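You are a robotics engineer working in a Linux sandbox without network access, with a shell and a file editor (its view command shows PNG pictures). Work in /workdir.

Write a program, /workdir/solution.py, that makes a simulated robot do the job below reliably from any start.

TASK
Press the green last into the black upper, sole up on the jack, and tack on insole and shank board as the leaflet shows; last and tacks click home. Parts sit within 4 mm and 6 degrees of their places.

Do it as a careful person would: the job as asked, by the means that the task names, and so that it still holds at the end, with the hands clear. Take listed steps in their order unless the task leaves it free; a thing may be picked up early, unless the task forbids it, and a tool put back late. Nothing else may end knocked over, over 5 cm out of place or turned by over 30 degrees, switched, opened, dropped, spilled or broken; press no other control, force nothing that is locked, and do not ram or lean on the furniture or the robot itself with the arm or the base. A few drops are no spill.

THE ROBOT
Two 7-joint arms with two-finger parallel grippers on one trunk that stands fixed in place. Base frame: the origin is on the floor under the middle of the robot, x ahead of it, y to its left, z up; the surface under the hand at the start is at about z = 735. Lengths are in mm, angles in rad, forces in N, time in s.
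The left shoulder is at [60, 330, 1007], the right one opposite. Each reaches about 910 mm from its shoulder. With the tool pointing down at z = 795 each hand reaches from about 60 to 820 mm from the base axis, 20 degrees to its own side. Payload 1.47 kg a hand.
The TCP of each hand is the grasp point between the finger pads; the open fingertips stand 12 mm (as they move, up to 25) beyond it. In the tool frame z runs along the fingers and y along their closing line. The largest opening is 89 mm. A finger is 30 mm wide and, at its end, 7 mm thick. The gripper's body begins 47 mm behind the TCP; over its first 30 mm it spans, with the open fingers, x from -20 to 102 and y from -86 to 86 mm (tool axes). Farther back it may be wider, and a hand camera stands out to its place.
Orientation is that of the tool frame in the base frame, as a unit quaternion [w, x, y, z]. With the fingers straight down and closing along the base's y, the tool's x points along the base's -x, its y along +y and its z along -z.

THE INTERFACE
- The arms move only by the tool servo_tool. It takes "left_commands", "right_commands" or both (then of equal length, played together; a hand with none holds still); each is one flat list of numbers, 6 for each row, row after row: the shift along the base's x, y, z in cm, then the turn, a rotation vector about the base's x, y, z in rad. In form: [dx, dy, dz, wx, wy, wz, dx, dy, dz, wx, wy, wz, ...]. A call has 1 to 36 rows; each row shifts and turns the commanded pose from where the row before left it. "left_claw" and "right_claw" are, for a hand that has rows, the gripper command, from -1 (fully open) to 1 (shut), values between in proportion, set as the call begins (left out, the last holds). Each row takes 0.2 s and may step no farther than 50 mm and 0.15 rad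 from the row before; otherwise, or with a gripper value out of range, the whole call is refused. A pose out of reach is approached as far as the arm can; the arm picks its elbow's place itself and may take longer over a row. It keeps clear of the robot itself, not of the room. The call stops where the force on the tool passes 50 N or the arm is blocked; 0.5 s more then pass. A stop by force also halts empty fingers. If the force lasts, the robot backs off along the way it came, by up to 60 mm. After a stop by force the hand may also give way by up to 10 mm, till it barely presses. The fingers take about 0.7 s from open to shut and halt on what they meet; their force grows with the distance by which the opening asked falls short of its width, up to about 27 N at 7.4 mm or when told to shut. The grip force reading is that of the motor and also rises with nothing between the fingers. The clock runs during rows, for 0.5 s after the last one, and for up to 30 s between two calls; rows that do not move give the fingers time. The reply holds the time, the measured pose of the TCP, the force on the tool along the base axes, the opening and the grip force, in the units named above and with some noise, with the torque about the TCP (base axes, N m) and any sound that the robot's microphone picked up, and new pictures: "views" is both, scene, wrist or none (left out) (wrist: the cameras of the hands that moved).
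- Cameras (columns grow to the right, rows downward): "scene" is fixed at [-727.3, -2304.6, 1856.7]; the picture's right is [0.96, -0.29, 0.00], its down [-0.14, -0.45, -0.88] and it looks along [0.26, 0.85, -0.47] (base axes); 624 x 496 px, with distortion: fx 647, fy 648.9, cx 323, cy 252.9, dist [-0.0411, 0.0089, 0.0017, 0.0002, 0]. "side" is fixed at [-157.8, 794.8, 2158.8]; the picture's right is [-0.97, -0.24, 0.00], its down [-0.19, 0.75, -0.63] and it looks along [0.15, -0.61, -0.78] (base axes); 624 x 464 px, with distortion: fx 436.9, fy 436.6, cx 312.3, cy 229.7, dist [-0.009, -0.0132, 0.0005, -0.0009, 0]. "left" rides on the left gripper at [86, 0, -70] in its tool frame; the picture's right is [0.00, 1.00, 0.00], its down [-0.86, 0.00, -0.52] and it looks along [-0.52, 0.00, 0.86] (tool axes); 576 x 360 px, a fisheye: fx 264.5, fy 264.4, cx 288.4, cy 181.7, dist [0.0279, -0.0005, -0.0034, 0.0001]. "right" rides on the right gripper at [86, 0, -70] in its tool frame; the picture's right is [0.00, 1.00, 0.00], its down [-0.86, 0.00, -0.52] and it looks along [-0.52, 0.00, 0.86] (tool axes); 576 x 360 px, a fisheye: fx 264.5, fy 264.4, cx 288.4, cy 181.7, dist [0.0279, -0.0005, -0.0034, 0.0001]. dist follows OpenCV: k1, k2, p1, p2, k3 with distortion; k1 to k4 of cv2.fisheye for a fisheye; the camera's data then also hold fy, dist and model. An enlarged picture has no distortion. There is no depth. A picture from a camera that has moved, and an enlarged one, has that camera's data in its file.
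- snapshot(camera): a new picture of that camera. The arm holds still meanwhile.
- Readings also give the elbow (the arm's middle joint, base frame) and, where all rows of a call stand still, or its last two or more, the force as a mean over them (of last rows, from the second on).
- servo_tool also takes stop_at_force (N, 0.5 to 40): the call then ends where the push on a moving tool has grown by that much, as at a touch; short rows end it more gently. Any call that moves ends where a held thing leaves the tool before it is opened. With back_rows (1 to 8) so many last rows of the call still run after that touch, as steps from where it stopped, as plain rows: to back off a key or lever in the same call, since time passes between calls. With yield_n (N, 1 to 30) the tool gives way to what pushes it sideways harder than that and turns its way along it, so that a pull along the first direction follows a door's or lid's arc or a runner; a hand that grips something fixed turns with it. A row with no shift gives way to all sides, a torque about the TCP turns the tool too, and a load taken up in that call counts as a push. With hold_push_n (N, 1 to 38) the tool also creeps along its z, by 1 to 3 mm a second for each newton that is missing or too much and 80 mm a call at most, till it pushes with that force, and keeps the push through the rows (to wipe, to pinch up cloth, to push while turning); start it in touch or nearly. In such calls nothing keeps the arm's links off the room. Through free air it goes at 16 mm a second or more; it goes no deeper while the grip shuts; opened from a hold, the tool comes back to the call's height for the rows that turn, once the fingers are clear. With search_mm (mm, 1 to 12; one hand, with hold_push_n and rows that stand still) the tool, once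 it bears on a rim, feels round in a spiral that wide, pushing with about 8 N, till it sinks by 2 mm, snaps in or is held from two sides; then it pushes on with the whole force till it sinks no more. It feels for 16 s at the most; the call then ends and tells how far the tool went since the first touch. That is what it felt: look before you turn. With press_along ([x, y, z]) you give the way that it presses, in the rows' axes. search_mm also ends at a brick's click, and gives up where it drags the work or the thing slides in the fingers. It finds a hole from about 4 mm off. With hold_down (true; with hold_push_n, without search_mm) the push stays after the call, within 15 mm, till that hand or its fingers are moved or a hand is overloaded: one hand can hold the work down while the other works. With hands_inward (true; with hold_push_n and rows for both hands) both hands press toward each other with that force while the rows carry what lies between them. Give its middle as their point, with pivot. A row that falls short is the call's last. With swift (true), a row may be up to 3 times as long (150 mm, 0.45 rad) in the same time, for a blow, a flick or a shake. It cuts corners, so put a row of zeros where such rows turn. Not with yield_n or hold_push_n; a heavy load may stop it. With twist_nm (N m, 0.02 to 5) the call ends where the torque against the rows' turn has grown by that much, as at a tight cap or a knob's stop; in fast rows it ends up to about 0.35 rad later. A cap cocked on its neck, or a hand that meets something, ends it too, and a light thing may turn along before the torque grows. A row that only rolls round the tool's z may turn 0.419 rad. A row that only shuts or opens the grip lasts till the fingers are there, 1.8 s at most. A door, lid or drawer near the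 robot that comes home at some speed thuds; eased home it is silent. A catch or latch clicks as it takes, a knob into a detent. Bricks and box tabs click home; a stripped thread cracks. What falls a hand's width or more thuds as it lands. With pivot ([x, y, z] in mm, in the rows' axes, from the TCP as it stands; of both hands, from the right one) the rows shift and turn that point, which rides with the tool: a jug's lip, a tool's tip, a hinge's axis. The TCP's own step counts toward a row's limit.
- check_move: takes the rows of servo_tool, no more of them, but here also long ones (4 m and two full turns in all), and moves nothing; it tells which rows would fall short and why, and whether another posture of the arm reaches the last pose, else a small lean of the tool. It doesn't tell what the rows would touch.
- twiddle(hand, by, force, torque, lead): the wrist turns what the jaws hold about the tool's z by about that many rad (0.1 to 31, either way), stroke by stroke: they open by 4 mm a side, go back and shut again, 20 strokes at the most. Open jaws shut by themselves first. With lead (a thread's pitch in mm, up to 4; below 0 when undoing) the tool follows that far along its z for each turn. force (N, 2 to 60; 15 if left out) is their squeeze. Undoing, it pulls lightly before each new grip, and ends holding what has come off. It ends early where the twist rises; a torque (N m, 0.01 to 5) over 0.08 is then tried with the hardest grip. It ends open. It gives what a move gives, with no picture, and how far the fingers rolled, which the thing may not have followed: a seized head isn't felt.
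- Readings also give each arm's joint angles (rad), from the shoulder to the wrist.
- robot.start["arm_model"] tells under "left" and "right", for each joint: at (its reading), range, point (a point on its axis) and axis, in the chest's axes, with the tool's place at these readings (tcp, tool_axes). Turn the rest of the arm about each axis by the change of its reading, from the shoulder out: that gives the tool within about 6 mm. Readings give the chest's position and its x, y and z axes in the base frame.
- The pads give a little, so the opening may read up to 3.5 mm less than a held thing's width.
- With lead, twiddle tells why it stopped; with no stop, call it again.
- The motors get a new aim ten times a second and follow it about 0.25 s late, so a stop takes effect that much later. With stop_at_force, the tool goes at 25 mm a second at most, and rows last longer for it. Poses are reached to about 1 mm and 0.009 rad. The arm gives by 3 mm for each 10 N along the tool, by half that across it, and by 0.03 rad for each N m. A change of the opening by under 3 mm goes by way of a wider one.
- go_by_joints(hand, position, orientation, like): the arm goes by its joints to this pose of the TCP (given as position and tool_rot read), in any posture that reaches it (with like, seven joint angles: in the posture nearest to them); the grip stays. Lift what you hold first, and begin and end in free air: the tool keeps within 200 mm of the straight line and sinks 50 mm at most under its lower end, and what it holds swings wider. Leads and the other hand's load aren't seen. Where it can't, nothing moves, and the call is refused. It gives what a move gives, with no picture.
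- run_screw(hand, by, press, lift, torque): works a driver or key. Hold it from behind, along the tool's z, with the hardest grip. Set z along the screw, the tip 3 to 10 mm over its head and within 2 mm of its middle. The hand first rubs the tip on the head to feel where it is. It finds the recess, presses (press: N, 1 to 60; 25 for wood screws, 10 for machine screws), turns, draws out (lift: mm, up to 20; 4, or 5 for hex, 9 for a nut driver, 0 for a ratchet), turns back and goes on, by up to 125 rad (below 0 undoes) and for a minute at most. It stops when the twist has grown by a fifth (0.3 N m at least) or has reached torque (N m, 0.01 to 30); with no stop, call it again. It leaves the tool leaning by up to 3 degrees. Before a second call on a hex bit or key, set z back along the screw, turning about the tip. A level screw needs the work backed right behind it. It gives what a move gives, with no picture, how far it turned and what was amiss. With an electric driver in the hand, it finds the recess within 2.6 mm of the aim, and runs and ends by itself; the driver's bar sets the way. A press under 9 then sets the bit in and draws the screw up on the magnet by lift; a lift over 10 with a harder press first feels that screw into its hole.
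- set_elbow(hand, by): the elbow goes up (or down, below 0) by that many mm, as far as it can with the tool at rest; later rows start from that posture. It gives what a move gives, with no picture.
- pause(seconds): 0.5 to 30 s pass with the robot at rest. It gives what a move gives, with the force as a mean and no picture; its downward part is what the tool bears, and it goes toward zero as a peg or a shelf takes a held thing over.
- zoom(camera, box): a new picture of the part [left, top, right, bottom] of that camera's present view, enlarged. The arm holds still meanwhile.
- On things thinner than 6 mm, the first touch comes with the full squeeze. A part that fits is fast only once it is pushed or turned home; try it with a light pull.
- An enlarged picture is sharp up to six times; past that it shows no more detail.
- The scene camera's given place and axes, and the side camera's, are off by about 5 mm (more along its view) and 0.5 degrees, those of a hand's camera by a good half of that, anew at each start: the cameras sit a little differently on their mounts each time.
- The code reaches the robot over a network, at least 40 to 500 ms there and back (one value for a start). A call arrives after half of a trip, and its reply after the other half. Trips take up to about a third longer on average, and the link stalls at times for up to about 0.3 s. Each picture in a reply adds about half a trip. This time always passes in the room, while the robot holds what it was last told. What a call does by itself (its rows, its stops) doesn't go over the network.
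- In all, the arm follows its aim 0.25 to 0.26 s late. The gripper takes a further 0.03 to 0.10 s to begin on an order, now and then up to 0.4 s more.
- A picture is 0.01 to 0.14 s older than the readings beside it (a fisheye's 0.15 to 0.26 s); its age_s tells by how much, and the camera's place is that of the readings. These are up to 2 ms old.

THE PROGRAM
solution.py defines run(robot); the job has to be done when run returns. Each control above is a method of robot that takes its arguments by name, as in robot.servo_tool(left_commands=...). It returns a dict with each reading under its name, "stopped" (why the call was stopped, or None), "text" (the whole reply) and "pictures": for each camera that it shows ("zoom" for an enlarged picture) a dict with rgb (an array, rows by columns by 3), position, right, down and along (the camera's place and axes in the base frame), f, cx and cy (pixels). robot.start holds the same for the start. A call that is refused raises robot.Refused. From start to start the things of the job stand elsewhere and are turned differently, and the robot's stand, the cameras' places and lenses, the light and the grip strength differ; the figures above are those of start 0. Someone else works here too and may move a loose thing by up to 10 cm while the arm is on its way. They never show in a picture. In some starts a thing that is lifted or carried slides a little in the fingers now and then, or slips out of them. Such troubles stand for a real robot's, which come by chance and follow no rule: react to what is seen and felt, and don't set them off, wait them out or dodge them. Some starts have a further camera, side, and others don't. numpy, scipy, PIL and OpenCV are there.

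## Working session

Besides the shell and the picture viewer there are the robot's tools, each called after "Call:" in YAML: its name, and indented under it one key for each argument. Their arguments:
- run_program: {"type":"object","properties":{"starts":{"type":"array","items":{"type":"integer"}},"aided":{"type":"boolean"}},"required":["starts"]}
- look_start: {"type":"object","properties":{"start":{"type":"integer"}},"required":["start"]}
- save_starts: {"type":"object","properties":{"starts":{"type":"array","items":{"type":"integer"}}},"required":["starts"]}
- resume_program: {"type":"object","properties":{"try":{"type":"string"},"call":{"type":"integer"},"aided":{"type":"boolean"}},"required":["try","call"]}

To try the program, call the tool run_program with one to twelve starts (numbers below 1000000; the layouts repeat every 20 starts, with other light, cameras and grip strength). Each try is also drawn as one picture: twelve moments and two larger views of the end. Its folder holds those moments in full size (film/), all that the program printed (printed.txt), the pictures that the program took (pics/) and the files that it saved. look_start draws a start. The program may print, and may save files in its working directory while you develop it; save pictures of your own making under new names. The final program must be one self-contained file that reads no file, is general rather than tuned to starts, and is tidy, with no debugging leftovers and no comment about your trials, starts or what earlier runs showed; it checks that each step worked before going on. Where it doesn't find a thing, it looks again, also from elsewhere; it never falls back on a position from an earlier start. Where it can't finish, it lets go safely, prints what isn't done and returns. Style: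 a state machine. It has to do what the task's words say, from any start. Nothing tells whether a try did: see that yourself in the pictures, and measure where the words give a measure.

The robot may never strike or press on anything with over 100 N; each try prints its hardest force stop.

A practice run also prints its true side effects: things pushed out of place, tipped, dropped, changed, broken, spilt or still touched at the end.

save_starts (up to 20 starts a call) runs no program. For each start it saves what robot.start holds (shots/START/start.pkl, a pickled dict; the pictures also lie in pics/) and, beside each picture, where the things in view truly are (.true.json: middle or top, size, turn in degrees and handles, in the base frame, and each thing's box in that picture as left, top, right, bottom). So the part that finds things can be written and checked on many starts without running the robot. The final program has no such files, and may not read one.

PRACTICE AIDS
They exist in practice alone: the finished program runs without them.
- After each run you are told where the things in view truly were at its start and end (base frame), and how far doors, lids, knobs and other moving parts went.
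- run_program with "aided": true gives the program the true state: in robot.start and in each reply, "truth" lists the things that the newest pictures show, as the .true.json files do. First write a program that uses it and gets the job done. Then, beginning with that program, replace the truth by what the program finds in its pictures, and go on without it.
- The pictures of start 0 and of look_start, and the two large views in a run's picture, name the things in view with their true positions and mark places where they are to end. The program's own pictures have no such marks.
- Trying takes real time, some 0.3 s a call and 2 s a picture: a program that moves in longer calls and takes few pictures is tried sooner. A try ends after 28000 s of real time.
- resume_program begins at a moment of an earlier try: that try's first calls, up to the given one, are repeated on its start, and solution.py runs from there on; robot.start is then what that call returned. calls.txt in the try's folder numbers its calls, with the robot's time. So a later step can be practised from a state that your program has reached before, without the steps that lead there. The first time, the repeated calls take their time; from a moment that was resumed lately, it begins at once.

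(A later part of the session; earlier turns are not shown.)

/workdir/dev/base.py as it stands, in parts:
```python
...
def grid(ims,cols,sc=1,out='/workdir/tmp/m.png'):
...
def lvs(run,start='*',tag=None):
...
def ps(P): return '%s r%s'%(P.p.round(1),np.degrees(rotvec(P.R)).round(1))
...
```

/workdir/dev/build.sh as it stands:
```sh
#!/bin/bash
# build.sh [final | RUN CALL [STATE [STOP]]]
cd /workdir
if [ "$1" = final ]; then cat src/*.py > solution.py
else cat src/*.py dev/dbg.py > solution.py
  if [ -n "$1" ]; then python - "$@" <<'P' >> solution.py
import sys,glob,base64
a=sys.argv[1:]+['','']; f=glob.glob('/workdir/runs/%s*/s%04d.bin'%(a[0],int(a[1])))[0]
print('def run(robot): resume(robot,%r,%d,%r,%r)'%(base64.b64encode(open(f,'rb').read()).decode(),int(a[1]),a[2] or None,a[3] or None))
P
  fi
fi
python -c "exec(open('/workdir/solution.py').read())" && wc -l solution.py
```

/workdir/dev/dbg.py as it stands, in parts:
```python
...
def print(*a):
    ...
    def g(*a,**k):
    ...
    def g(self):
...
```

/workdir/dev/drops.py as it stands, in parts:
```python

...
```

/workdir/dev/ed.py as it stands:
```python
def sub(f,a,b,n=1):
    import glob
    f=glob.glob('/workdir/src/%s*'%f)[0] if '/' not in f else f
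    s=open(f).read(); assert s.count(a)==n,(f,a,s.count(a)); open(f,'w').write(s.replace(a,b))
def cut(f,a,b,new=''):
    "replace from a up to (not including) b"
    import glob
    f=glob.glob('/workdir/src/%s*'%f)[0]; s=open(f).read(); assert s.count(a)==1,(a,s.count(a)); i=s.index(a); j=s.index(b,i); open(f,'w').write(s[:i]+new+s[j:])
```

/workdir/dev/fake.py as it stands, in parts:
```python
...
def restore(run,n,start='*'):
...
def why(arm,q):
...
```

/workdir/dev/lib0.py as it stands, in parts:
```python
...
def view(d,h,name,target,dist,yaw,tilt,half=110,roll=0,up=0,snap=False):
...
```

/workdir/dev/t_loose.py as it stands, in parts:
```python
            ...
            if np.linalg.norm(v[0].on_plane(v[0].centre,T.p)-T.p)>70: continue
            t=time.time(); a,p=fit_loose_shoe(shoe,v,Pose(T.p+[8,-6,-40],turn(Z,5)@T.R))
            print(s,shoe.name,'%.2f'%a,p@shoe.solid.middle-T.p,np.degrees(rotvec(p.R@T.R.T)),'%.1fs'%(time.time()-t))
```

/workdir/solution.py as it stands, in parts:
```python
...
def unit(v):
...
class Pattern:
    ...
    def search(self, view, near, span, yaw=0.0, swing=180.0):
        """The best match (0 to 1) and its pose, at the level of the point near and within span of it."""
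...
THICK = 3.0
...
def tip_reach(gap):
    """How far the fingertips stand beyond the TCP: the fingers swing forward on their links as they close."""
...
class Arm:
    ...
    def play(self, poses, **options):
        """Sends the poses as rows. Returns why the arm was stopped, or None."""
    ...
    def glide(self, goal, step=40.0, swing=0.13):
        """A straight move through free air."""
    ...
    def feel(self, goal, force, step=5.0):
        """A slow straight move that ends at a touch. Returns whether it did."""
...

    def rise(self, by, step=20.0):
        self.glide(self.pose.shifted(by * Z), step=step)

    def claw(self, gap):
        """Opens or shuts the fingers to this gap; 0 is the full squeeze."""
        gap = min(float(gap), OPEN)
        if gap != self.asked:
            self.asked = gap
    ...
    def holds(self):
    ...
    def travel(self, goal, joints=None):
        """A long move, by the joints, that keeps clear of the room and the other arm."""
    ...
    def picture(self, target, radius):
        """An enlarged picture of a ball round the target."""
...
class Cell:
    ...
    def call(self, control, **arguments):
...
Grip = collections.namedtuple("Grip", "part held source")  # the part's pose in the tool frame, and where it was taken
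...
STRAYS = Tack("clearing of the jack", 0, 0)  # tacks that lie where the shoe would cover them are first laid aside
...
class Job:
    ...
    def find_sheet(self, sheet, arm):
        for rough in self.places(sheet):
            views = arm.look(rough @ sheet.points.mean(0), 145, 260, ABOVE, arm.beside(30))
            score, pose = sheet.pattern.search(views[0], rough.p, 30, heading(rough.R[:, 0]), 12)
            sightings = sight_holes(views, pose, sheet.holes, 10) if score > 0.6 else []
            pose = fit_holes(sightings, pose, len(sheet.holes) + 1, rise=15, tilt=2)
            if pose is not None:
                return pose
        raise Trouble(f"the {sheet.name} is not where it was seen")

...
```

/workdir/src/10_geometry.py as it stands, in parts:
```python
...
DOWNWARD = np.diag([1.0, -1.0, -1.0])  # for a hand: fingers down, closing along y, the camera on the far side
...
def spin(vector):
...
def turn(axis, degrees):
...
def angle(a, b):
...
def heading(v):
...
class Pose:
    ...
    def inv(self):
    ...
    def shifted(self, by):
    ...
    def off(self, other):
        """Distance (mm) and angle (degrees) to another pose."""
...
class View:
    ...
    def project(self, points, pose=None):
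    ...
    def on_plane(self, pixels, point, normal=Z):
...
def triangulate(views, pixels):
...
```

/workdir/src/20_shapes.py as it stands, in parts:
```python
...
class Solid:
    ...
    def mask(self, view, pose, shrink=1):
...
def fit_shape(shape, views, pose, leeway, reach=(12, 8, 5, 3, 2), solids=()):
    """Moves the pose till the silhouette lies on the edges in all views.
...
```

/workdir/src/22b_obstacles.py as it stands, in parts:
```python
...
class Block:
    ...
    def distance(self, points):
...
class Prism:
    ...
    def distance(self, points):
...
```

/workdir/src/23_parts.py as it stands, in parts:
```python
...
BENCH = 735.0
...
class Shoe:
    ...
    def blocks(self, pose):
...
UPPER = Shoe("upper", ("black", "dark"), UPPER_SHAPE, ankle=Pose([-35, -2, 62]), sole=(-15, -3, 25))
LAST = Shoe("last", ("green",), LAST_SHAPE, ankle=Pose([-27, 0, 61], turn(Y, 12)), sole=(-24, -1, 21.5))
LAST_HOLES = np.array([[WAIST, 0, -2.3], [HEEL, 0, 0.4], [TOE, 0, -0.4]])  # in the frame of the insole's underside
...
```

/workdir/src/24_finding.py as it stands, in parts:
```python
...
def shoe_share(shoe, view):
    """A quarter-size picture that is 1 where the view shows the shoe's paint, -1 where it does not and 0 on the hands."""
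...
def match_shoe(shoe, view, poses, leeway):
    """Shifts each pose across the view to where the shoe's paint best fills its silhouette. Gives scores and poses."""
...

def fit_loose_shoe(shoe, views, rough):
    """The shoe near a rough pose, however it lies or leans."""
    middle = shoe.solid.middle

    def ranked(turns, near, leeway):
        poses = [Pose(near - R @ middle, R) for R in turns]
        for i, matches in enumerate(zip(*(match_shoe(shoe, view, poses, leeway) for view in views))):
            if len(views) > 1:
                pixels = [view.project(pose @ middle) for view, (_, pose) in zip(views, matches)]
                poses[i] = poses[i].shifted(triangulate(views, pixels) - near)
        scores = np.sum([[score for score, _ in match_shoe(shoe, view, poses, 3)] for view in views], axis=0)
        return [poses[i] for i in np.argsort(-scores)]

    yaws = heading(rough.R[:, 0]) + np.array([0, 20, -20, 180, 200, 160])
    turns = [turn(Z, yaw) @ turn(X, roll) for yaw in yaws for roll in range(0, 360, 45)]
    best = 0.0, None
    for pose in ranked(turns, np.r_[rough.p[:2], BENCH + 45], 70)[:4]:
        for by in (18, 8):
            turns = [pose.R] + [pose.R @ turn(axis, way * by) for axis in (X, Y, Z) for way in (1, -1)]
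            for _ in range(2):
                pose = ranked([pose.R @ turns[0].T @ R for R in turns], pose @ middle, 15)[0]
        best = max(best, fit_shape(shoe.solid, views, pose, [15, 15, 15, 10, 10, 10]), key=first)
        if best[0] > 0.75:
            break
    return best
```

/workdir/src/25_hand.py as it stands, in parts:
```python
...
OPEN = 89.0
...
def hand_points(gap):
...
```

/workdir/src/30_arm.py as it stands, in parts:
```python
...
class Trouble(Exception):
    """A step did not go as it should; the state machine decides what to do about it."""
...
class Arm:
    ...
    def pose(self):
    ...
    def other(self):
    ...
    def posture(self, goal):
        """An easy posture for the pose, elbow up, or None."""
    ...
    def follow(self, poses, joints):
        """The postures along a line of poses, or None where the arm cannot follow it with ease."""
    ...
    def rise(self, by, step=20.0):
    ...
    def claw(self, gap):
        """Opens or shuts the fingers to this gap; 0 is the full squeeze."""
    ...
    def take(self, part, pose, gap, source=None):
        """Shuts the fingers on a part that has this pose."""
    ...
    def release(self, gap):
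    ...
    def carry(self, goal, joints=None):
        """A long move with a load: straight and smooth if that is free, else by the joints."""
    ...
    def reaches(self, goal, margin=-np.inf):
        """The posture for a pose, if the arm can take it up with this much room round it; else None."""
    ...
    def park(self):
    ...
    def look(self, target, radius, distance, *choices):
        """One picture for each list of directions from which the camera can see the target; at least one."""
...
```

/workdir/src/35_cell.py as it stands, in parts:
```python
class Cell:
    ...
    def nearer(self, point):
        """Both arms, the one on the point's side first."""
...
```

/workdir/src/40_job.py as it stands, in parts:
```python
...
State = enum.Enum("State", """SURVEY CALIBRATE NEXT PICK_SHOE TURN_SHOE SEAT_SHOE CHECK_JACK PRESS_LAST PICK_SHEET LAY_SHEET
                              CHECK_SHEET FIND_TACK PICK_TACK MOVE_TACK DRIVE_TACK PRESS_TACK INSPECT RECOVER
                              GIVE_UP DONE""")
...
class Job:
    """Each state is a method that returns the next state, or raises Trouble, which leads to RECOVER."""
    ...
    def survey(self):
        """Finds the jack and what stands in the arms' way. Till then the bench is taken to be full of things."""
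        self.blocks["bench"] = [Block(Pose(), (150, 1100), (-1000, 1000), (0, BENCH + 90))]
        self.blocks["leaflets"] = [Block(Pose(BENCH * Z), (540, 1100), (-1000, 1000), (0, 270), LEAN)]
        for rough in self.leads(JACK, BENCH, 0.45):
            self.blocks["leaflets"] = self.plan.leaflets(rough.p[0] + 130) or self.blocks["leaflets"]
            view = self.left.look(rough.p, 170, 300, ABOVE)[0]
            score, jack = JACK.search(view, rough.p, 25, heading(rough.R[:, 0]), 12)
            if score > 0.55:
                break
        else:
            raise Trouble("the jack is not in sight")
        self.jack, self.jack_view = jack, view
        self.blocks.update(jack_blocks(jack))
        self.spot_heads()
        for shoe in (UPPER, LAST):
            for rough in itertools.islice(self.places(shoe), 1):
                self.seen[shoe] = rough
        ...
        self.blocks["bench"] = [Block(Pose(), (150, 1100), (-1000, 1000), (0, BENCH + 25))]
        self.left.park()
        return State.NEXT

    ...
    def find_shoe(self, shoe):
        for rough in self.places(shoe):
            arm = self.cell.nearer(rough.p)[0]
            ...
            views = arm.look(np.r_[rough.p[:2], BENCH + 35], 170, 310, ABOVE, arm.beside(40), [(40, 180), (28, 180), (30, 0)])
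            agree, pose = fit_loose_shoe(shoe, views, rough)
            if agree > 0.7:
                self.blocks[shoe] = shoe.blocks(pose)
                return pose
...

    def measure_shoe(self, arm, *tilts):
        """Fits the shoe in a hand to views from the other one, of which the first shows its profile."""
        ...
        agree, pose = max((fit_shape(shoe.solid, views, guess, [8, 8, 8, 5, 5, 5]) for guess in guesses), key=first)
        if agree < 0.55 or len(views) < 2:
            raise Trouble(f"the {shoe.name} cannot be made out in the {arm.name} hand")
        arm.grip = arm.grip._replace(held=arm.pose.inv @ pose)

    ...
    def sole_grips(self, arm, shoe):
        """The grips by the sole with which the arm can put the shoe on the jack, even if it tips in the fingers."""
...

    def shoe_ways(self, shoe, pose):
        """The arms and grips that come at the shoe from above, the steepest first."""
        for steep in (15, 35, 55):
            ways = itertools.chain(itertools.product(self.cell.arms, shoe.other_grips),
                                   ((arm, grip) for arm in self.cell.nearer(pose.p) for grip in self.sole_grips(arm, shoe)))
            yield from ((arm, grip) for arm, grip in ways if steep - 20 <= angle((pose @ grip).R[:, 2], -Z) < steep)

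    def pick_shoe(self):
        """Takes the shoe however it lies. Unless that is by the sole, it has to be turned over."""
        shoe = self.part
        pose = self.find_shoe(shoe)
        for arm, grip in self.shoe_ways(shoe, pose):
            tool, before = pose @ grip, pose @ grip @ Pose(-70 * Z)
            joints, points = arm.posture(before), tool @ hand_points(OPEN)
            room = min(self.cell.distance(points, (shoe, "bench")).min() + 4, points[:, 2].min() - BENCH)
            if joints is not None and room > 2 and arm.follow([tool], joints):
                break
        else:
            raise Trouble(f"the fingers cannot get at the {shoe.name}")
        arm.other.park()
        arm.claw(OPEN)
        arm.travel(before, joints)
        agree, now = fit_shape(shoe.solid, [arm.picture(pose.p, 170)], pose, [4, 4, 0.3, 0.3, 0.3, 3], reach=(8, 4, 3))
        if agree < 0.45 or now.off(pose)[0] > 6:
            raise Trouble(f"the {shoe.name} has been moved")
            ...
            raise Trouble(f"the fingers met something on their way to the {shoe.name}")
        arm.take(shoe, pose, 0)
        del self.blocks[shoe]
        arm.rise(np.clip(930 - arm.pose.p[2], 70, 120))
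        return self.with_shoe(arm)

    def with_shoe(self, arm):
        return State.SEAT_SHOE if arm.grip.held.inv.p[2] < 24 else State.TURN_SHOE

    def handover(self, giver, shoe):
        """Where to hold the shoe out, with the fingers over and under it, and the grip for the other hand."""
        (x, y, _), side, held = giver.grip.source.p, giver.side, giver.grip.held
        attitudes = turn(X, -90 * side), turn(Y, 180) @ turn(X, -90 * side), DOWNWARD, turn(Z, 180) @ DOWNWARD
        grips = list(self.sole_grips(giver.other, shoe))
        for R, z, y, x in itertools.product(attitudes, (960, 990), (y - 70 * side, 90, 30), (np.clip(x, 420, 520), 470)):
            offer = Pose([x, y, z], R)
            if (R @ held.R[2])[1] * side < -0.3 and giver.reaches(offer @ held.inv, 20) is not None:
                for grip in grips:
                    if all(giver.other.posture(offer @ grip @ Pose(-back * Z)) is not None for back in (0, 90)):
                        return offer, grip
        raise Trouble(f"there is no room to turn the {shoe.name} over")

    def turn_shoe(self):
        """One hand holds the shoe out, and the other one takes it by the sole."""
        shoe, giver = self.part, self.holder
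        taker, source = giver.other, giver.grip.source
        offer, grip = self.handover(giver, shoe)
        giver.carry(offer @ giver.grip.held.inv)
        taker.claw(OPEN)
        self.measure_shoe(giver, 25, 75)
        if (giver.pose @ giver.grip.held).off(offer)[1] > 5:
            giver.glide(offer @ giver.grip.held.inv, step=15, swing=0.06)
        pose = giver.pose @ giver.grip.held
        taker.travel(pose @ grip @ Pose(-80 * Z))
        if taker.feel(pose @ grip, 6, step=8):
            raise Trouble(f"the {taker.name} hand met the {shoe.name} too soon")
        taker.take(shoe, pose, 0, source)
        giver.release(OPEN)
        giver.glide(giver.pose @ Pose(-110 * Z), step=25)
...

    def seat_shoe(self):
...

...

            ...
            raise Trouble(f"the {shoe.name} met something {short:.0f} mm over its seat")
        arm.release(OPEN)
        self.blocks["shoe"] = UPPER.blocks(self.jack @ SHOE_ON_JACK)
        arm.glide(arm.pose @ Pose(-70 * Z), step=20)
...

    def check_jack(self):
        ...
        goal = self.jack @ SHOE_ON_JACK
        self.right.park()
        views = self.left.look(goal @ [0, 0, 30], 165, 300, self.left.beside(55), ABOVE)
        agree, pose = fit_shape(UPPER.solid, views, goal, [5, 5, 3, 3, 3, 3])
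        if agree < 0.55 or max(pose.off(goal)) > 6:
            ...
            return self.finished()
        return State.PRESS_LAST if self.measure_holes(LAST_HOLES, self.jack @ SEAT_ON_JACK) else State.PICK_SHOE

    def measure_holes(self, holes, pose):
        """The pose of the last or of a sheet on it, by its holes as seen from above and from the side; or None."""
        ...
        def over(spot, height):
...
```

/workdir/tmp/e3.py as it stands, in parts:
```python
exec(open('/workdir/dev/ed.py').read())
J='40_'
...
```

View /workdir/tmp/m.png

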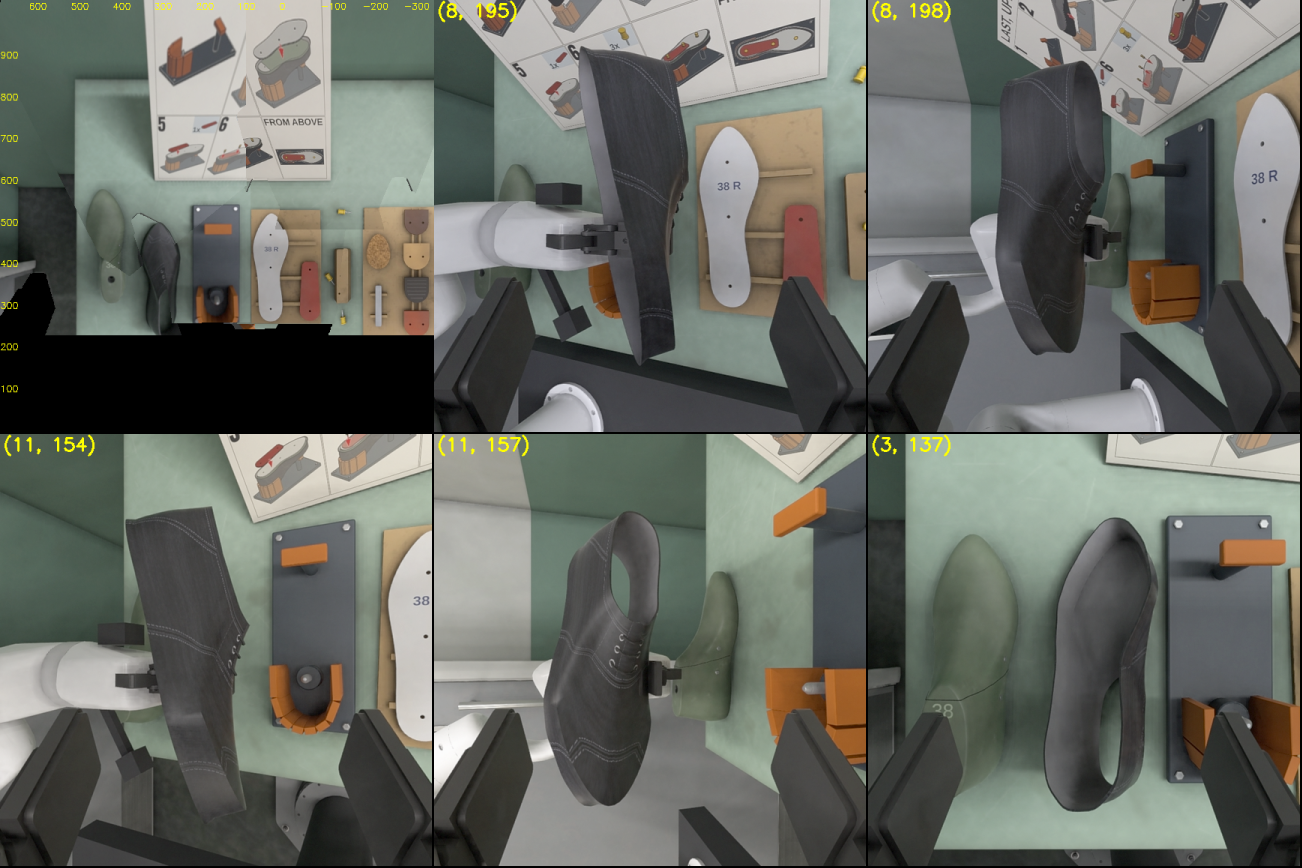

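```bash
cd /workdir && cat > dev/t_loose2.py <<'E'
exec(open('/workdir/dev/base.py').read())
import time,re
def episodes(run):
    for d in sorted(glob.glob('/workdir/runs/%03d_start*'%run)):
        s=int(d.split('start')[1]); L=open(d+'/log.txt').read()
        st=re.findall(r'^(\d+) t\d+ (\w+) (.*)$',L,re.M)+[(9999,'','')]
        V=lvs(run,s,'PICK_SHOE')
        for (a,n,part),(b,_,_) in zip(st,st[1:]):
            v=[x for x in V if int(a)<x.n<=int(b)]
            if n=='PICK_SHOE' and len(v)>6:
                wide=[x for x in v if x.f<330]; close=[x for x in v if x.f>=330]
                yield s,int(a),(UPPER if part=='upper' else LAST),wide,close
NM={UPPER:'moulded upper',LAST:'tack-holed last'}
if __name__=='__main__':
  for run in map(int,sys.argv[1:]):
    done=set()
    for s,a,shoe,wide,close in episodes(run):
        t=close[-1].truth[NM[shoe]][0]; c=np.array(t['centre'])
        if (s,tuple(c)) in done or c[2]<700: continue
        done.add((s,tuple(c)))
        job=Job.__new__(Job); job.views=wide
        leads=job.leads(shoe.pattern,BENCH,0.3); k=min(range(len(leads)),key=lambda i:np.linalg.norm((leads[i].p-c)[:2]))
        v=[x for x in close if np.linalg.norm(x.on_plane(x.centre,c)-c)<110][:3]
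        t0=time.time(); ag,p=fit_loose_shoe(shoe,v,leads[k])
        print(run,s,a,shoe.name,c,t['yaw'],t['tilt'],'lead %d/%d'%(k,len(leads)),(leads[k].p-c)[:2].round(),round(heading(leads[k].R[:,0])),'| %.2f'%ag,(p@shoe.solid.middle-c).round(),round(angle(p.R[:,2],-Z)),'%.0fs'%(time.time()-t0))
E
python dev/t_loose2.py 28
cat > tmp/t3.py <<'E'
exec(open('/workdir/dev/fake.py').read())
job=restore(28,151,3); pose=job.blocks[UPPER][0].inv.inv; print(ps(pose))
for arm,grip in job.shoe_ways(UPPER,pose):
    tool,before=pose@grip,pose@grip@Pose(-70*Z); pts=tool@hand_points(OPEN)
    print(arm.name,ps(grip),round(angle(tool.R[:,2],-Z)),arm.posture(before) is not None,{getattr(k,'name',k):round(min(b.distance(pts).min() for b in g)) for k,g in job.blocks.items() if k in(LAST,'jack','plate')},round(pts[:,2].min()-BENCH))
E
python tmp/t3.py
```

```text
28 1 100 upper [506. 163. 779.] -3.0 173 lead 1/5 [  3. -18.] 7 | 0.84 [-1.  1. -2.] 172 11s
28 11 111 upper [539. 101. 773.] -7.0 74 lead 0/4 [20. 20.] -175 | 0.87 [-1.  2.  2.] 73 17s
28 17 101 upper [390. 328. 773.] -11.0 180 lead 0/2 [-3. -4.] -11 | 0.88 [-1.  1. -1.] 179 6s
28 2 111 upper [425. 236. 769.] -8.0 42 lead 1/4 [-12.  25.] 168 | 0.92 [0. 1. 3.] 41 9s
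28 3 112 upper [546. 118. 769.] -7.0 36 lead 0/3 [ 7. 27.] -18 | 0.90 [0. 0. 2.] 37 12s
28 8 115 upper [389. 299. 773.] -13.0 74 lead 0/3 [23. 17.] -22 | 0.33 [-15.   6. -10.] 172 17s
28 9 97 upper [392. 273. 773.] -7.0 180 lead 0/2 [-5.  1.] -9 | 0.86 [-1.  1. -1.] 179 6s
[555.5 138.3 800.5] r[145.7  -3.1 -21.5]
left [-19.2  -3.    5.4] r[ 0. 12.  0.] 33 True {'last': -7, 'plate': 74, 'jack': 46} 25
left [-23.1  -3.    6.7] r[ 0. 24.  0.] 33 True {'last': -8, 'plate': 73, 'jack': 44} 25
left [-19.2  -3.    5.4] r[ 18.8   0.  179. ] 33 True {'last': -7, 'plate': 74, 'jack': 46} 25
left [-23.1  -3.    6.7] r[ 37.4   0.  176.1] 33 True {'last': -8, 'plate': 73, 'jack': 44} 25
right [-19.2  -3.    5.4] r[ 0. 12.  0.] 33 False {'last': -7, 'plate': 74, 'jack': 46} 25
right [-23.1  -3.    6.7] r[ 0. 24.  0.] 33 False {'last': -8, 'plate': 73, 'jack': 44} 25
right [-19.2  -3.    5.4] r[ 18.8   0.  179. ] 33 False {'last': -7, 'plate': 74, 'jack': 46} 25
right [-23.1  -3.    6.7] r[ 37.4   0.  176.1] 33 False {'last': -8, 'plate': 73, 'jack': 44} 25
left [-15.  -3.   5.] r[0. 0. 0.] 37 True {'last': -8, 'plate': 71, 'jack': 49} 22
left [-26.8  -3.    8.8] r[ 0. 36.  0.] 37 True {'last': -7, 'plate': 70, 'jack': 42} 22
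left [-9.8 -3.   5.7] r[  0. -15.   0.] 45 True {'last': -7, 'plate': 66, 'jack': 52} 18
left [-15.  -3.   5.] r[  0.   0. 180.] 37 True {'last': -8, 'plate': 71, 'jack': 49} 22
left [-26.8  -3.    8.8] r[ 55.6   0.  171.2] 37 True {'last': -7, 'plate': 70, 'jack': 42} 22
left [-9.8 -3.   5.7] r[-23.5  -0.  178.5] 45 False {'last': -7, 'plate': 66, 'jack': 52} 18
right [-15.  -3.   5.] r[0. 0. 0.] 37 False {'last': -8, 'plate': 71, 'jack': 49} 22
right [-26.8  -3.    8.8] r[ 0. 36.  0.] 37 False {'last': -7, 'plate': 70, 'jack': 42} 22
right [-9.8 -3.   5.7] r[  0. -15.   0.] 45 False {'last': -7, 'plate': 66, 'jack': 52} 18
right [-15.  -3.   5.] r[  0.   0. 180.] 37 False {'last': -8, 'plate': 71, 'jack': 49} 22
right [-26.8  -3.    8.8] r[ 55.6   0.  171.2] 37 False {'last': -7, 'plate': 70, 'jack': 42} 22
right [-9.8 -3.   5.7] r[-23.5  -0.  178.5] 45 False {'last': -7, 'plate': 66, 'jack': 52} 18
```

```bash
cd /workdir && cat > tmp/t4.py <<'E'
exec(open('/workdir/dev/t_loose2.py').read().split("if __name__")[0])
for s,a,shoe,wide,close in episodes(28):
    if s==8:
        v=close[:3]; T=Pose([397.2,335.2,784.3],spin(np.radians([105,-13.4,-6.6])))
        ims=[]
        for x in v:
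            im=gam(x.rgb); cs=cv2.findContours(shoe.solid.mask(x,T),0,1)[0]; cv2.drawContours(im,cs,-1,(255,0,0),1); ims.append(im)
            print(match_shoe(shoe,x,[T],3)[0][0])
        ims+=[cv2.cvtColor(np.uint8(cv2.resize(shoe_share(shoe,x),None,fx=4,fy=4)*127+128),cv2.COLOR_GRAY2RGB) for x in v]
        grid(ims,3,.6); break
E
python tmp/t4.py
```

```text
0.6559614539146423
0.7572465538978577
0.4896594285964966
```

View /workdir/tmp/m.png

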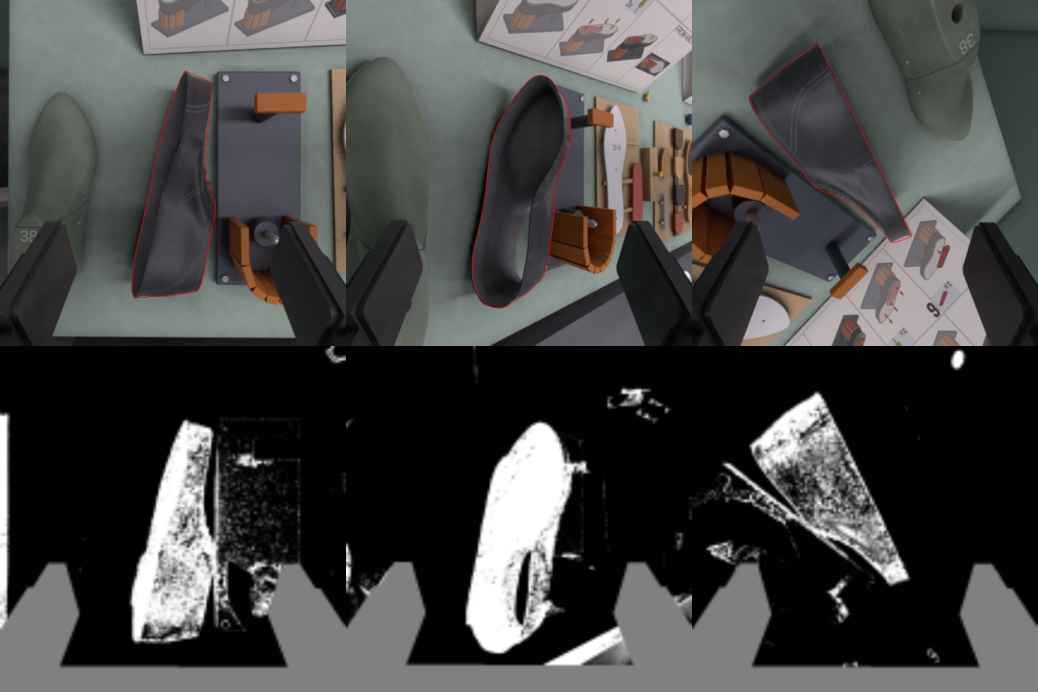

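```bash
cd /workdir && python - <<'E'
exec(open('dev/ed.py').read())
s=open('src/24_finding.py').read(); i=s.index('def fit_loose_shoe')
open('src/24_finding.py','w').write(s[:i]+'''def fit_loose_shoe(shoe, views, near, attitudes):
    """The shoe near a point, searched from these attitudes, each rolled all round its length."""
    middle = shoe.solid.middle

    def best(count, poses, leeway):
        if len(views) > 1:
            matches = zip(*(match_shoe(shoe, view, poses, leeway) for view in views))
            pixels = [[view.project(pose @ middle) for view, (_, pose) in zip(views, match)] for match in matches]
            poses = [pose.shifted(triangulate(views, at) - pose @ middle) for pose, at in zip(poses, pixels)]
        scores, kept = np.sum([[score for score, _ in match_shoe(shoe, view, poses, 3)] for view in views], axis=0), []
        for i in np.argsort(-scores):
            if len(kept) < count and all(poses[i].off(other)[1] > 35 for other in kept):
                kept.append(poses[i])
        return kept

    turns = [R @ turn(X, roll) for R in attitudes for roll in range(0, 360, 30)]
    poses = best(8, [Pose(near - R @ middle, R) for R in turns], 70)
    for count, by in ((6, 14), (4, 14), (3, 7), (3, 7)):
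        steps = [Pose(middle, spin(np.radians(by) * axis)) @ Pose(-middle) for axis in (0 * X, X, -X, Y, -Y, Z, -Z)]
        poses = best(count, [pose @ step for pose in poses for step in steps], 12)
    return max((fit_shape(shoe.solid, views, pose, [15, 15, 15, 10, 10, 10]) for pose in poses[:2]), key=first)
''')
sub('40_','''            agree, pose = fit_loose_shoe(shoe, views, rough)
''','''            attitudes = [turn(Z, heading(rough.R[:, 0]) + yaw) for yaw in (0, 15, -15, 180, 195, 165)]
            agree, pose = fit_loose_shoe(shoe, views, np.r_[rough.p[:2], BENCH + 45], attitudes)
''')
sub('dev/t_loose2.py','ag,p=fit_loose_shoe(shoe,v,leads[k])','ag,p=fit_loose_shoe(shoe,v,np.r_[leads[k].p[:2],BENCH+45],[turn(Z,heading(leads[k].R[:,0])+y) for y in(0,15,-15,180,195,165)])')
sub('dev/t_loose.py','fit_loose_shoe(shoe,v,Pose(T.p+[8,-6,-40],turn(Z,5)@T.R))','fit_loose_shoe(shoe,v,T.p+[8,-6,4],[turn(Z,5+y)@T.R for y in(0,15,-15,180,195,165)])')
E
python dev/t_loose2.py 28 & python dev/t_loose.py 27 | awk 'NR%3==1'; wait
```

```text
28 1 100 upper [506. 163. 779.] -3.0 173 lead 1/5 [  3. -18.] 7 | 0.82 [-1.  1. -2.] 172 15s
28 11 111 upper [539. 101. 773.] -7.0 74 lead 0/4 [20. 20.] -175 | 0.87 [-1.  2.  2.] 73 10s
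28 17 101 upper [390. 328. 773.] -11.0 180 lead 0/2 [-3. -4.] -11 | 0.88 [-1.  1. -1.] 179 14s
28 2 111 upper [425. 236. 769.] -8.0 42 lead 1/4 [-12.  25.] 168 | 0.92 [0. 1. 3.] 42 15s
28 3 112 upper [546. 118. 769.] -7.0 36 lead 0/3 [ 7. 27.] -18 | 0.90 [0. 0. 2.] 37 16s
28 8 115 upper [389. 299. 773.] -13.0 74 lead 0/3 [23. 17.] -22 | 0.86 [1. 1. 2.] 74 14s
28 9 97 upper [392. 273. 773.] -7.0 180 lead 0/2 [-5.  1.] -9 | 0.86 [-1.  1. -1.] 179 15s
0 upper 0.81 [-0.48  1.01 -0.71] [-0.54 -0.6  -0.18] 16.1s
12 last 0.85 [-0.73  0.45  0.71] [-0.05 -0.4  -0.  ] 13.3s
14 upper 0.90 [-1.48  0.39 -1.12] [ 0.15 -0.46 -0.22] 14.5s
15 last 0.84 [-0.81 -0.1   0.57] [ 0.12 -0.45  0.04] 15.3s
17 upper 0.86 [-1.55  0.51 -0.83] [ 0.35 -0.52  0.03] 14.5s
18 last 0.79 [-1.75  1.21  0.97] [-0.34 -0.25  0.54] 14.3s
4 upper 0.86 [-2.02  1.13 -1.05] [-0.14 -0.48  0.15] 16.6s
7 last 0.77 [-1.67  0.27  0.47] [ 0.56 -0.38  0.02] 14.0s
```

```bash
cd /workdir && python - <<'E'
exec(open('dev/ed.py').read())
sub('40_','''            if agree > 0.7:
                self.blocks[shoe]''','''            if agree > 0.6:
                self.blocks[shoe]''')
sub('40_','''        if agree < 0.55 or len(views) < 2:
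''','''        if agree < 0.6:
            agree, pose = fit_loose_shoe(shoe, views, pose @ shoe.solid.middle, [pose.R for pose in swung[3::4]])
        if agree < 0.55 or len(views) < 2:
''')
cut('40_','    def shoe_ways(self','        else:\n            raise Trouble(f"the fingers cannot get at the {shoe','''    def shoe_ways(self, shoe, pose):
        """The arms and tool poses that come at the shoe from above, best first, with the pose that they give the shoe."""
        grips = list(itertools.product(self.cell.arms, shoe.other_grips))
        if pose.R[2, 2] < 0:
            grips += [(arm, grip) for arm in self.cell.nearer(pose.p) for grip in self.sole_grips(arm, shoe)]
        ways = []
        for roll, (arm, grip) in itertools.product((0, 18, -18), grips):
            rolled = pose @ Pose(30 * Z, turn(X, roll)) @ Pose(-30 * Z)
            slant = angle((rolled @ grip).R[:, 2], -Z)
            if slant < 55:
                ways.append(((slant + 1.5 * abs(roll)) // 20, (arm, rolled @ grip, rolled)))
        return [way for _, way in sorted(ways, key=first)]

    def pick_shoe(self):
        """Takes the shoe however it lies. Unless that is by the sole, it has to be turned over."""
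        shoe = self.part
        pose = self.find_shoe(shoe)
        for arm, tool, rolled in self.shoe_ways(shoe, pose):
            before, points = tool @ Pose(-70 * Z), tool @ hand_points(OPEN)
            room = min(self.cell.distance(points, (shoe, "bench")).min() + 4, points[:, 2].min() - BENCH)
            joints = arm.posture(before)
            if joints is not None and room > 2 and arm.follow([tool], joints):
                break
''')
sub('40_','''        arm.take(shoe, pose, 0)
        del self.blocks[shoe]
        arm.rise(np.clip(930 - arm.pose.p[2], 70, 120))
''','''        arm.take(shoe, rolled, 0)
        del self.blocks[shoe]
        arm.rise(np.clip(930 - arm.pose.p[2], 70, 120))
''')
sub('40_','arm.grip.held.inv.p[2] < 24','arm.grip.held.R[2, 2] > 0.5')
cut('40_','    def handover(self','        pose = giver.pose @ giver.grip.held\n','''    def handover(self, giver, shoe):
        """Where to hold the shoe out, beside the jack and well inside the bench, and the grip for the other hand."""
        side, held, grips = giver.side, giver.grip.held, list(self.sole_grips(giver.other, shoe))
        attitudes = turn(X, -90 * side), turn(Y, 180) @ turn(X, -90 * side), DOWNWARD, turn(Z, 180) @ DOWNWARD
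        for up, aside, ahead, R in itertools.product((220, 250), (140, 80, 200, 0), (0, -60, 50, -120), attitudes):
            offer = Pose(self.jack.p + [ahead, aside * side, up] - R @ shoe.solid.middle, R)
            if (R @ held.R[2])[1] * side < -0.3 and giver.reaches(offer @ held.inv, 20) is not None:
                for grip in grips:
                    if all(giver.other.posture(offer @ grip @ Pose(-back * Z)) is not None for back in (0, 90)):
                        return offer, grip
        raise Trouble(f"there is no room to turn the {shoe.name} over")

    def turn_shoe(self):
        """One hand holds the shoe out on its side, and the other one takes it by the sole."""
        shoe, giver = self.part, self.holder
        taker, source = giver.other, giver.grip.source
        offer, grip = self.handover(giver, shoe)
        upright = giver.pose.shifted((offer.p - giver.pose.p) * [1, 1, 0] + 35 * giver.side * Y)
        if giver.pose.R[2, 2] < -0.7 and giver.reaches(upright, 20) is not None:
            giver.carry(upright)
        giver.carry(offer @ giver.grip.held.inv)
        taker.claw(OPEN)
        self.measure_shoe(giver, 25, 75)
        if self.with_shoe(giver) is State.SEAT_SHOE:
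            taker.park()
            return State.SEAT_SHOE
        if (giver.pose @ giver.grip.held).off(offer)[1] > 5:
            giver.carry(offer @ giver.grip.held.inv)
''')
sub('40_','''        arm.release(OPEN)
        self.blocks["shoe"]''','''        arm.release(arm.gap + 26)
        self.blocks["shoe"]''')
sub('40_','''        return State.PRESS_LAST if self.measure_holes(LAST_HOLES''','''        self.left.park()
        return State.PRESS_LAST if self.measure_holes(LAST_HOLES''')
sub('40_','''        self.right.park()
        views = self.left.look(goal @ [0, 0, 30]''','''        self.right.park()
        self.left.claw(OPEN)
        views = self.left.look(goal @ [0, 0, 30]''')
E
cat > tmp/t1.py <<'E'
exec(open('/workdir/dev/fake.py').read())
import time
for s in (0,17,12,14,7,18):
    L=open('runs/027_start%d/log.txt'%s).read()
    for n in re.findall(r'^(\d+) t\d+ TURN_SHOE',L,re.M)[:2]:
        job=restore(27,int(n),s); t=time.time()
        shoe=job.part; g=job.left; offer,grip=job.handover(g,shoe)
        up=g.pose.shifted((offer.p - g.pose.p) * [1, 1, 0] + 35*Y)
        q=job.right.posture(offer@grip)
        print(s,job.jack.p[:2],shoe.name,ps(offer),ps(grip),'%.1fs'%(time.time()-t),g.reaches(up,20) is not None,why(job.right,q))
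job=restore(28,151,3); pose=job.blocks[UPPER][0].inv.inv
for arm,tool,rolled in job.shoe_ways(UPPER,pose)[:14]:
    pts=tool@hand_points(OPEN); print(arm.name,round(angle(tool.R[:,2],-Z)),round(rolled.off(pose)[1]),round(job.cell.distance(pts,(UPPER,'bench')).min()),end=' | ')
E
python tmp/t1.py; grep -A14 "^3[56][0-9] t.*PICK_TACK" runs/028_start0/log.txt | cut -c1-150 | head -30
```

```text
0 [655.34 105.69] upper [654.5 208.9 955.8] r[-90.   0.   0.] [-23.1  -3.    6.7] r[ 0. 24.  0.] 1.6s True {'other': (-15, 'hand', np.int64(17))}
17 [404.77 205.52] upper [404.  308.8 955.8] r[-90.   0.   0.] [-15.  -3.   5.] r[0. 0. 0.] 1.1s True {'other': (0, 'hand', np.int64(213))}
17 [404.77 205.52] last [403.3 302.4 955.2] r[-90.   0.   0.] [-24.   -1.    1.5] r[0. 0. 0.] 1.0s True {'shoe': (21, 'hand')}
12 [404.17  55.27] upper [403.4 158.5 955.8] r[-90.   0.   0.] [-15.  -3.   5.] r[0. 0. 0.] 1.2s True {'other': (-8, 'hand', np.int64(17))}
12 [404.17  55.27] last [402.7 152.2 955.2] r[-90.   0.   0.] [-24.   -1.    1.5] r[0. 0. 0.] 1.6s True {'shoe': (21, 'hand')}
14 [454.67   5.22] upper [453.9 108.5 955.8] r[-90.   0.   0.] [-15.  -3.   5.] r[0. 0. 0.] 1.4s True {'other': (-5, 'hand', np.int64(132))}
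14 [454.67   5.22] last [453.2 102.1 955.2] r[-90.   0.   0.] [-24.   -1.    1.5] r[0. 0. 0.] 1.3s True {'shoe': (21, 'hand')}
7 [454.97 204.83] upper [454.2 308.1 955.8] r[-90.   0.   0.] [-15.  -3.   5.] r[0. 0. 0.] 0.7s True {'other': (-16, 'hand', np.int64(17))}
7 [454.97 204.83] last [453.5 301.7 955.2] r[-90.   0.   0.] [-24.   -1.    1.5] r[0. 0. 0.] 0.8s True {'shoe': (21, 'hand')}
18 [554.44  55.59] upper [553.6 158.8 955.8] r[-90.   0.   0.] [-15.  -3.   5.] r[0. 0. 0.] 1.6s True {'other': (-10, 'hand', np.int64(17))}
18 [554.44  55.59] last [553.  152.5 955.2] r[-90.   0.   0.] [-24.   -1.    1.5] r[0. 0. 0.] 0.9s True {'shoe': (21, 'hand')}
left 37 0 -8 | left 33 0 -7 | left 33 0 -8 | left 37 0 -7 | left 37 0 -8 | left 33 0 -7 | left 33 0 -8 | left 37 0 -7 | right 37 0 -8 | right 33 0 -7 | right 33 0 -8 | right 37 0 -7 | right 37 0 -8 | right 33 0 -7 | 354 t805 PICK_TACK heel tack
   [363] touch [ 765.4 -178.9  760.1]
   [365] take right [ 765.4 -178.7  761.4] gap 12.3 asked 0.0
>> PICK_TACK: the right arm did not get where it should (None)
367 t831 RECOVER heel tack
368 t832 MOVE_TACK heel tack
   [370] carried in 2 calls [0.8, 1.1, 0.2, 0.6, -0.2, 1.4, -0.6] room 37
   [372] touch [511.  222.1 761.2]
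375 t848 FIND_TACK heel tack
   [384] fit_tack head [511.9 212.  742. ] az -88 el -0
384 t864 PICK_TACK heel tack
   [394] touch [511.8 220.8 760.2]
   [396] take left [511.7 220.7 760.2] gap 12.2 asked 0.0
398 t898 DRIVE_TACK heel tack
   [400] carried in 2 calls [-0.6, 0.6, 0.6, 2.0, 1.3, 1.4, -2.5] room 54
```

```bash
cd /workdir && python - <<'E'
exec(open('dev/ed.py').read())
sub('40_','product((220, 250),','product((230, 260),')
sub('30_','''    def rise(self, by, step=20.0):
        self.glide(self.pose.shifted(by * Z), step=step)
''','''    def rise(self, by, step=20.0):
        """Goes straight up; at the end of its reach the arm draws in as well."""
        goal = self.pose.shifted(by * Z)
        if by > 35 and not self.follow([goal], self.joints):
            goal = goal.shifted(by / 2 * unit((self.pivots[0] - goal.p) * [1, 1, 0]))
        self.glide(goal, step=step)
''')
E
dev/build.sh 027_start12 173 && cat >> solution.py <<'E'
def _exp(self):
    sheet,arm=self.part,self.holder
    def put(pose):
        held=arm.grip.held
        arm.carry(pose.shifted(40*Z)@held.inv)
        arm.feel(pose.shifted(-3*Z)@held.inv,2,step=4); arm.rise(.5); arm.release(arm.gap+14); arm.rise(60)
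    spot=Pose([430,215,BENCH+3])
    put(spot)
    for rise,squeeze in ((0,5),(0.6,5),(-0.8,5),(0,3.5),(0,8)):
        self.seen[sheet]=spot; pose=self.find_sheet(sheet,arm)
        tool=Pose(pose@[sheet.GRIP,sheet.centre,0],turn(Z,heading(pose.R[:,0]))@DOWNWARD).shifted((tip_reach(sheet.width)-THICK-4)*Z)
        arm.claw(sheet.width+12); arm.travel(tool.shifted(60*Z)); arm.glide(tool.shifted(14*Z),step=15)
        t=arm.feel(tool,2,step=3); z=arm.pose.p[2]
        f0=self.cell.call('pause',seconds=.6)['right_wrist_force']
        up=rise+tip_reach(sheet.width)-tip_reach(arm.gap)
        arm.play([arm.pose.shifted(up*Z)])
        z1=arm.pose.p[2]
        arm.claw(sheet.width-squeeze); r=self.cell.call('pause',seconds=.6)
        print('try',rise,squeeze,ps(pose),'touch',t,'tip %.1f -> %.1f'%(z-tip_reach(sheet.width+12),z1-tip_reach(sheet.width)),'f',f0,r['right_wrist_force'],'gap',arm.gap,r['right_grasp_force'])
        arm.picture(pose.p,80)
        if arm.holds():
            arm.grip=Grip(sheet,arm.pose.inv@pose,pose)
            try:
                arm.rise(30,step=10); arm.rise(60); print('  lifted gap',arm.gap); arm.picture(arm.pose@[0,0,20],80)
                arm.carry(arm.pose.shifted([60,-60,30])); print('  carried gap',arm.gap)
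                put(spot)
            except Trouble as e: print('  ',e); arm.release(80); arm.rise(60)
        else: arm.release(80); arm.rise(60)
    return State.DONE
Job.lay_sheet=_exp
E
python -c "exec(open('solution.py').read())"
```

```text
2189 solution.py
```

Call:
resume_program:
  try: "runs/027_start12"
  call: 173
  aided: true

```text
start 12: the program ran to its end; ended at 597 s after 135 calls; force stops 0; side effects: none; picture: runs/029_start12/film.png
truly, at the start (base frame, mm): moulded upper middle [421.0, 197.0, 773.0], turned 0.0 degrees; punched insole middle [421.0, -92.0, 750.0], turned 0.0 degrees; shank board middle [366.0, -182.0, 750.0], turned 0.0 degrees; tack-holed last middle [356.0, 317.0, 777.0], turned -4.0 degrees; insole tack middle [236.0, -183.0, 741.0], turned -135.0 degrees; insole tack middle [254.0, -250.0, 741.0], turned 10.0 degrees; insole tack middle [500.0, -252.0, 741.0], turned -166.0 degrees; cork filler middle [435.0, -338.0, 751.0], turned 0.0 degrees; tan lift middle [424.0, -425.0, 752.0], turned 0.0 degrees; tack block middle [380.0, -250.0, 746.0], turned -90.0 degrees; ribbed heel tip middle [348.0, -425.0, 753.0], turned -90.0 degrees; steel shank strip middle [310.0, -338.0, 750.0], turned 0.0 degrees; dark lift middle [502.0, -425.0, 752.0], turned 0.0 degrees; soling parts board middle [385.0, -440.0, 742.0], turned -90.0 degrees; chestnut lift middle [270.0, -425.0, 752.0], turned 0.0 degrees; left-foot leather outsole middle [385.0, -530.0, 751.0], turned 0.0 degrees
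truly, at the end (base frame, mm): moulded upper middle [410.0, 56.0, 821.0], turned 1.0 degrees; punched insole middle [429.0, 211.0, 736.0], turned -4.0 degrees; shank board middle [366.0, -182.0, 750.0], turned 0.0 degrees; tack-holed last middle [410.0, 56.0, 817.0], turned 1.0 degrees; insole tack middle [236.0, -183.0, 741.0], turned -135.0 degrees; insole tack middle [254.0, -250.0, 741.0], turned 10.0 degrees; insole tack middle [500.0, -252.0, 741.0], turned -166.0 degrees; insole rest middle [421.0, -127.0, 742.0], turned -90.0 degrees; lasting leaflet middle [717.0, 86.0, 868.0], turned -89.0 degrees
[213] try 0 5 [429.5 209.4 737.6] r[ 0.   0.  -3.6] touch True tip 734.7 -> 734.9 f [0.1, -0.1, 0.9] [-0.9, 0.6, 1.0] gap 53.9 23.1
[216]   lifted gap 53.9
[219]   carried gap 53.9
[238] try 0.6 5 [429.5 209.8 737.9] r[ 0.   0.2 -3.4] touch True tip 734.9 -> 735.9 f [0.4, -0.2, 0.6] [0.2, -0.1, 4.0] gap 48.4 0.2
[255] try -0.8 5 [430.4 205.9 738.1] r[-0.  -0.  -5.1] touch True tip 735.2 -> 734.9 f [0.3, 0.1, 0.4] [0.4, -0.4, -0.5] gap 47.3 0.1
[272] try 0 3.5 [430.1 206.1 737.9] r[ 0.   0.1 -8.8] touch True tip 734.9 -> 734.7 f [0.0, 0.1, 0.3] [0.1, 0.0, 0.1] gap 54.1 15.1
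[275]   lifted gap 54.1
[278]   carried gap 54.1
[297] try 0 8 [428.9 210.9 737.7] r[ 0.   0.  -3.4] touch True tip 734.8 -> 734.7 f [-0.3, 0.1, -0.2] [0.5, 0.2, 2.8] gap 54.1 23.2
[300]   lifted gap 54.1
[303]   carried gap 54.1
```

```bash
cd /workdir && python - <<'E'
exec(open('dev/ed.py').read())
sub('40_','sheet.pattern.search(views[0], rough.p, 30, heading(rough.R[:, 0]), 12)','sheet.pattern.search(views[0], rough.p, 45, heading(rough.R[:, 0]), 24)')
E
dev/build.sh && cat dev/drops.py >> solution.py && cat >> solution.py <<'E'
SEED=2; SPARE0=False
def _shoes(): return round(_job[0].jack.p[1]/50)%2==0
def choose_drops(r):
    if _shoes(): return [(n,str(r.choice(['TURN_SHOE','SEAT_SHOE'],p=p)),float(r.uniform(.3,1)),10) for n,p in(('upper',[.2,.8]),('last',[.4,.6]))]
    return [(n,'LAY_SHEET',float(r.uniform(.1,1)),4) for n in('insole','shank board')]
_ps=Job.pick_sheet
Job.pick_sheet=lambda self: State.DONE if _shoes() else _ps(self)
_ft=Job.find_tack
Job.find_tack=lambda self: _ft(self) if self.part is STRAYS else State.DONE
PATIENCE=2
E
python -c "exec(open('solution.py').read())"
```

```text
2188 solution.py
```

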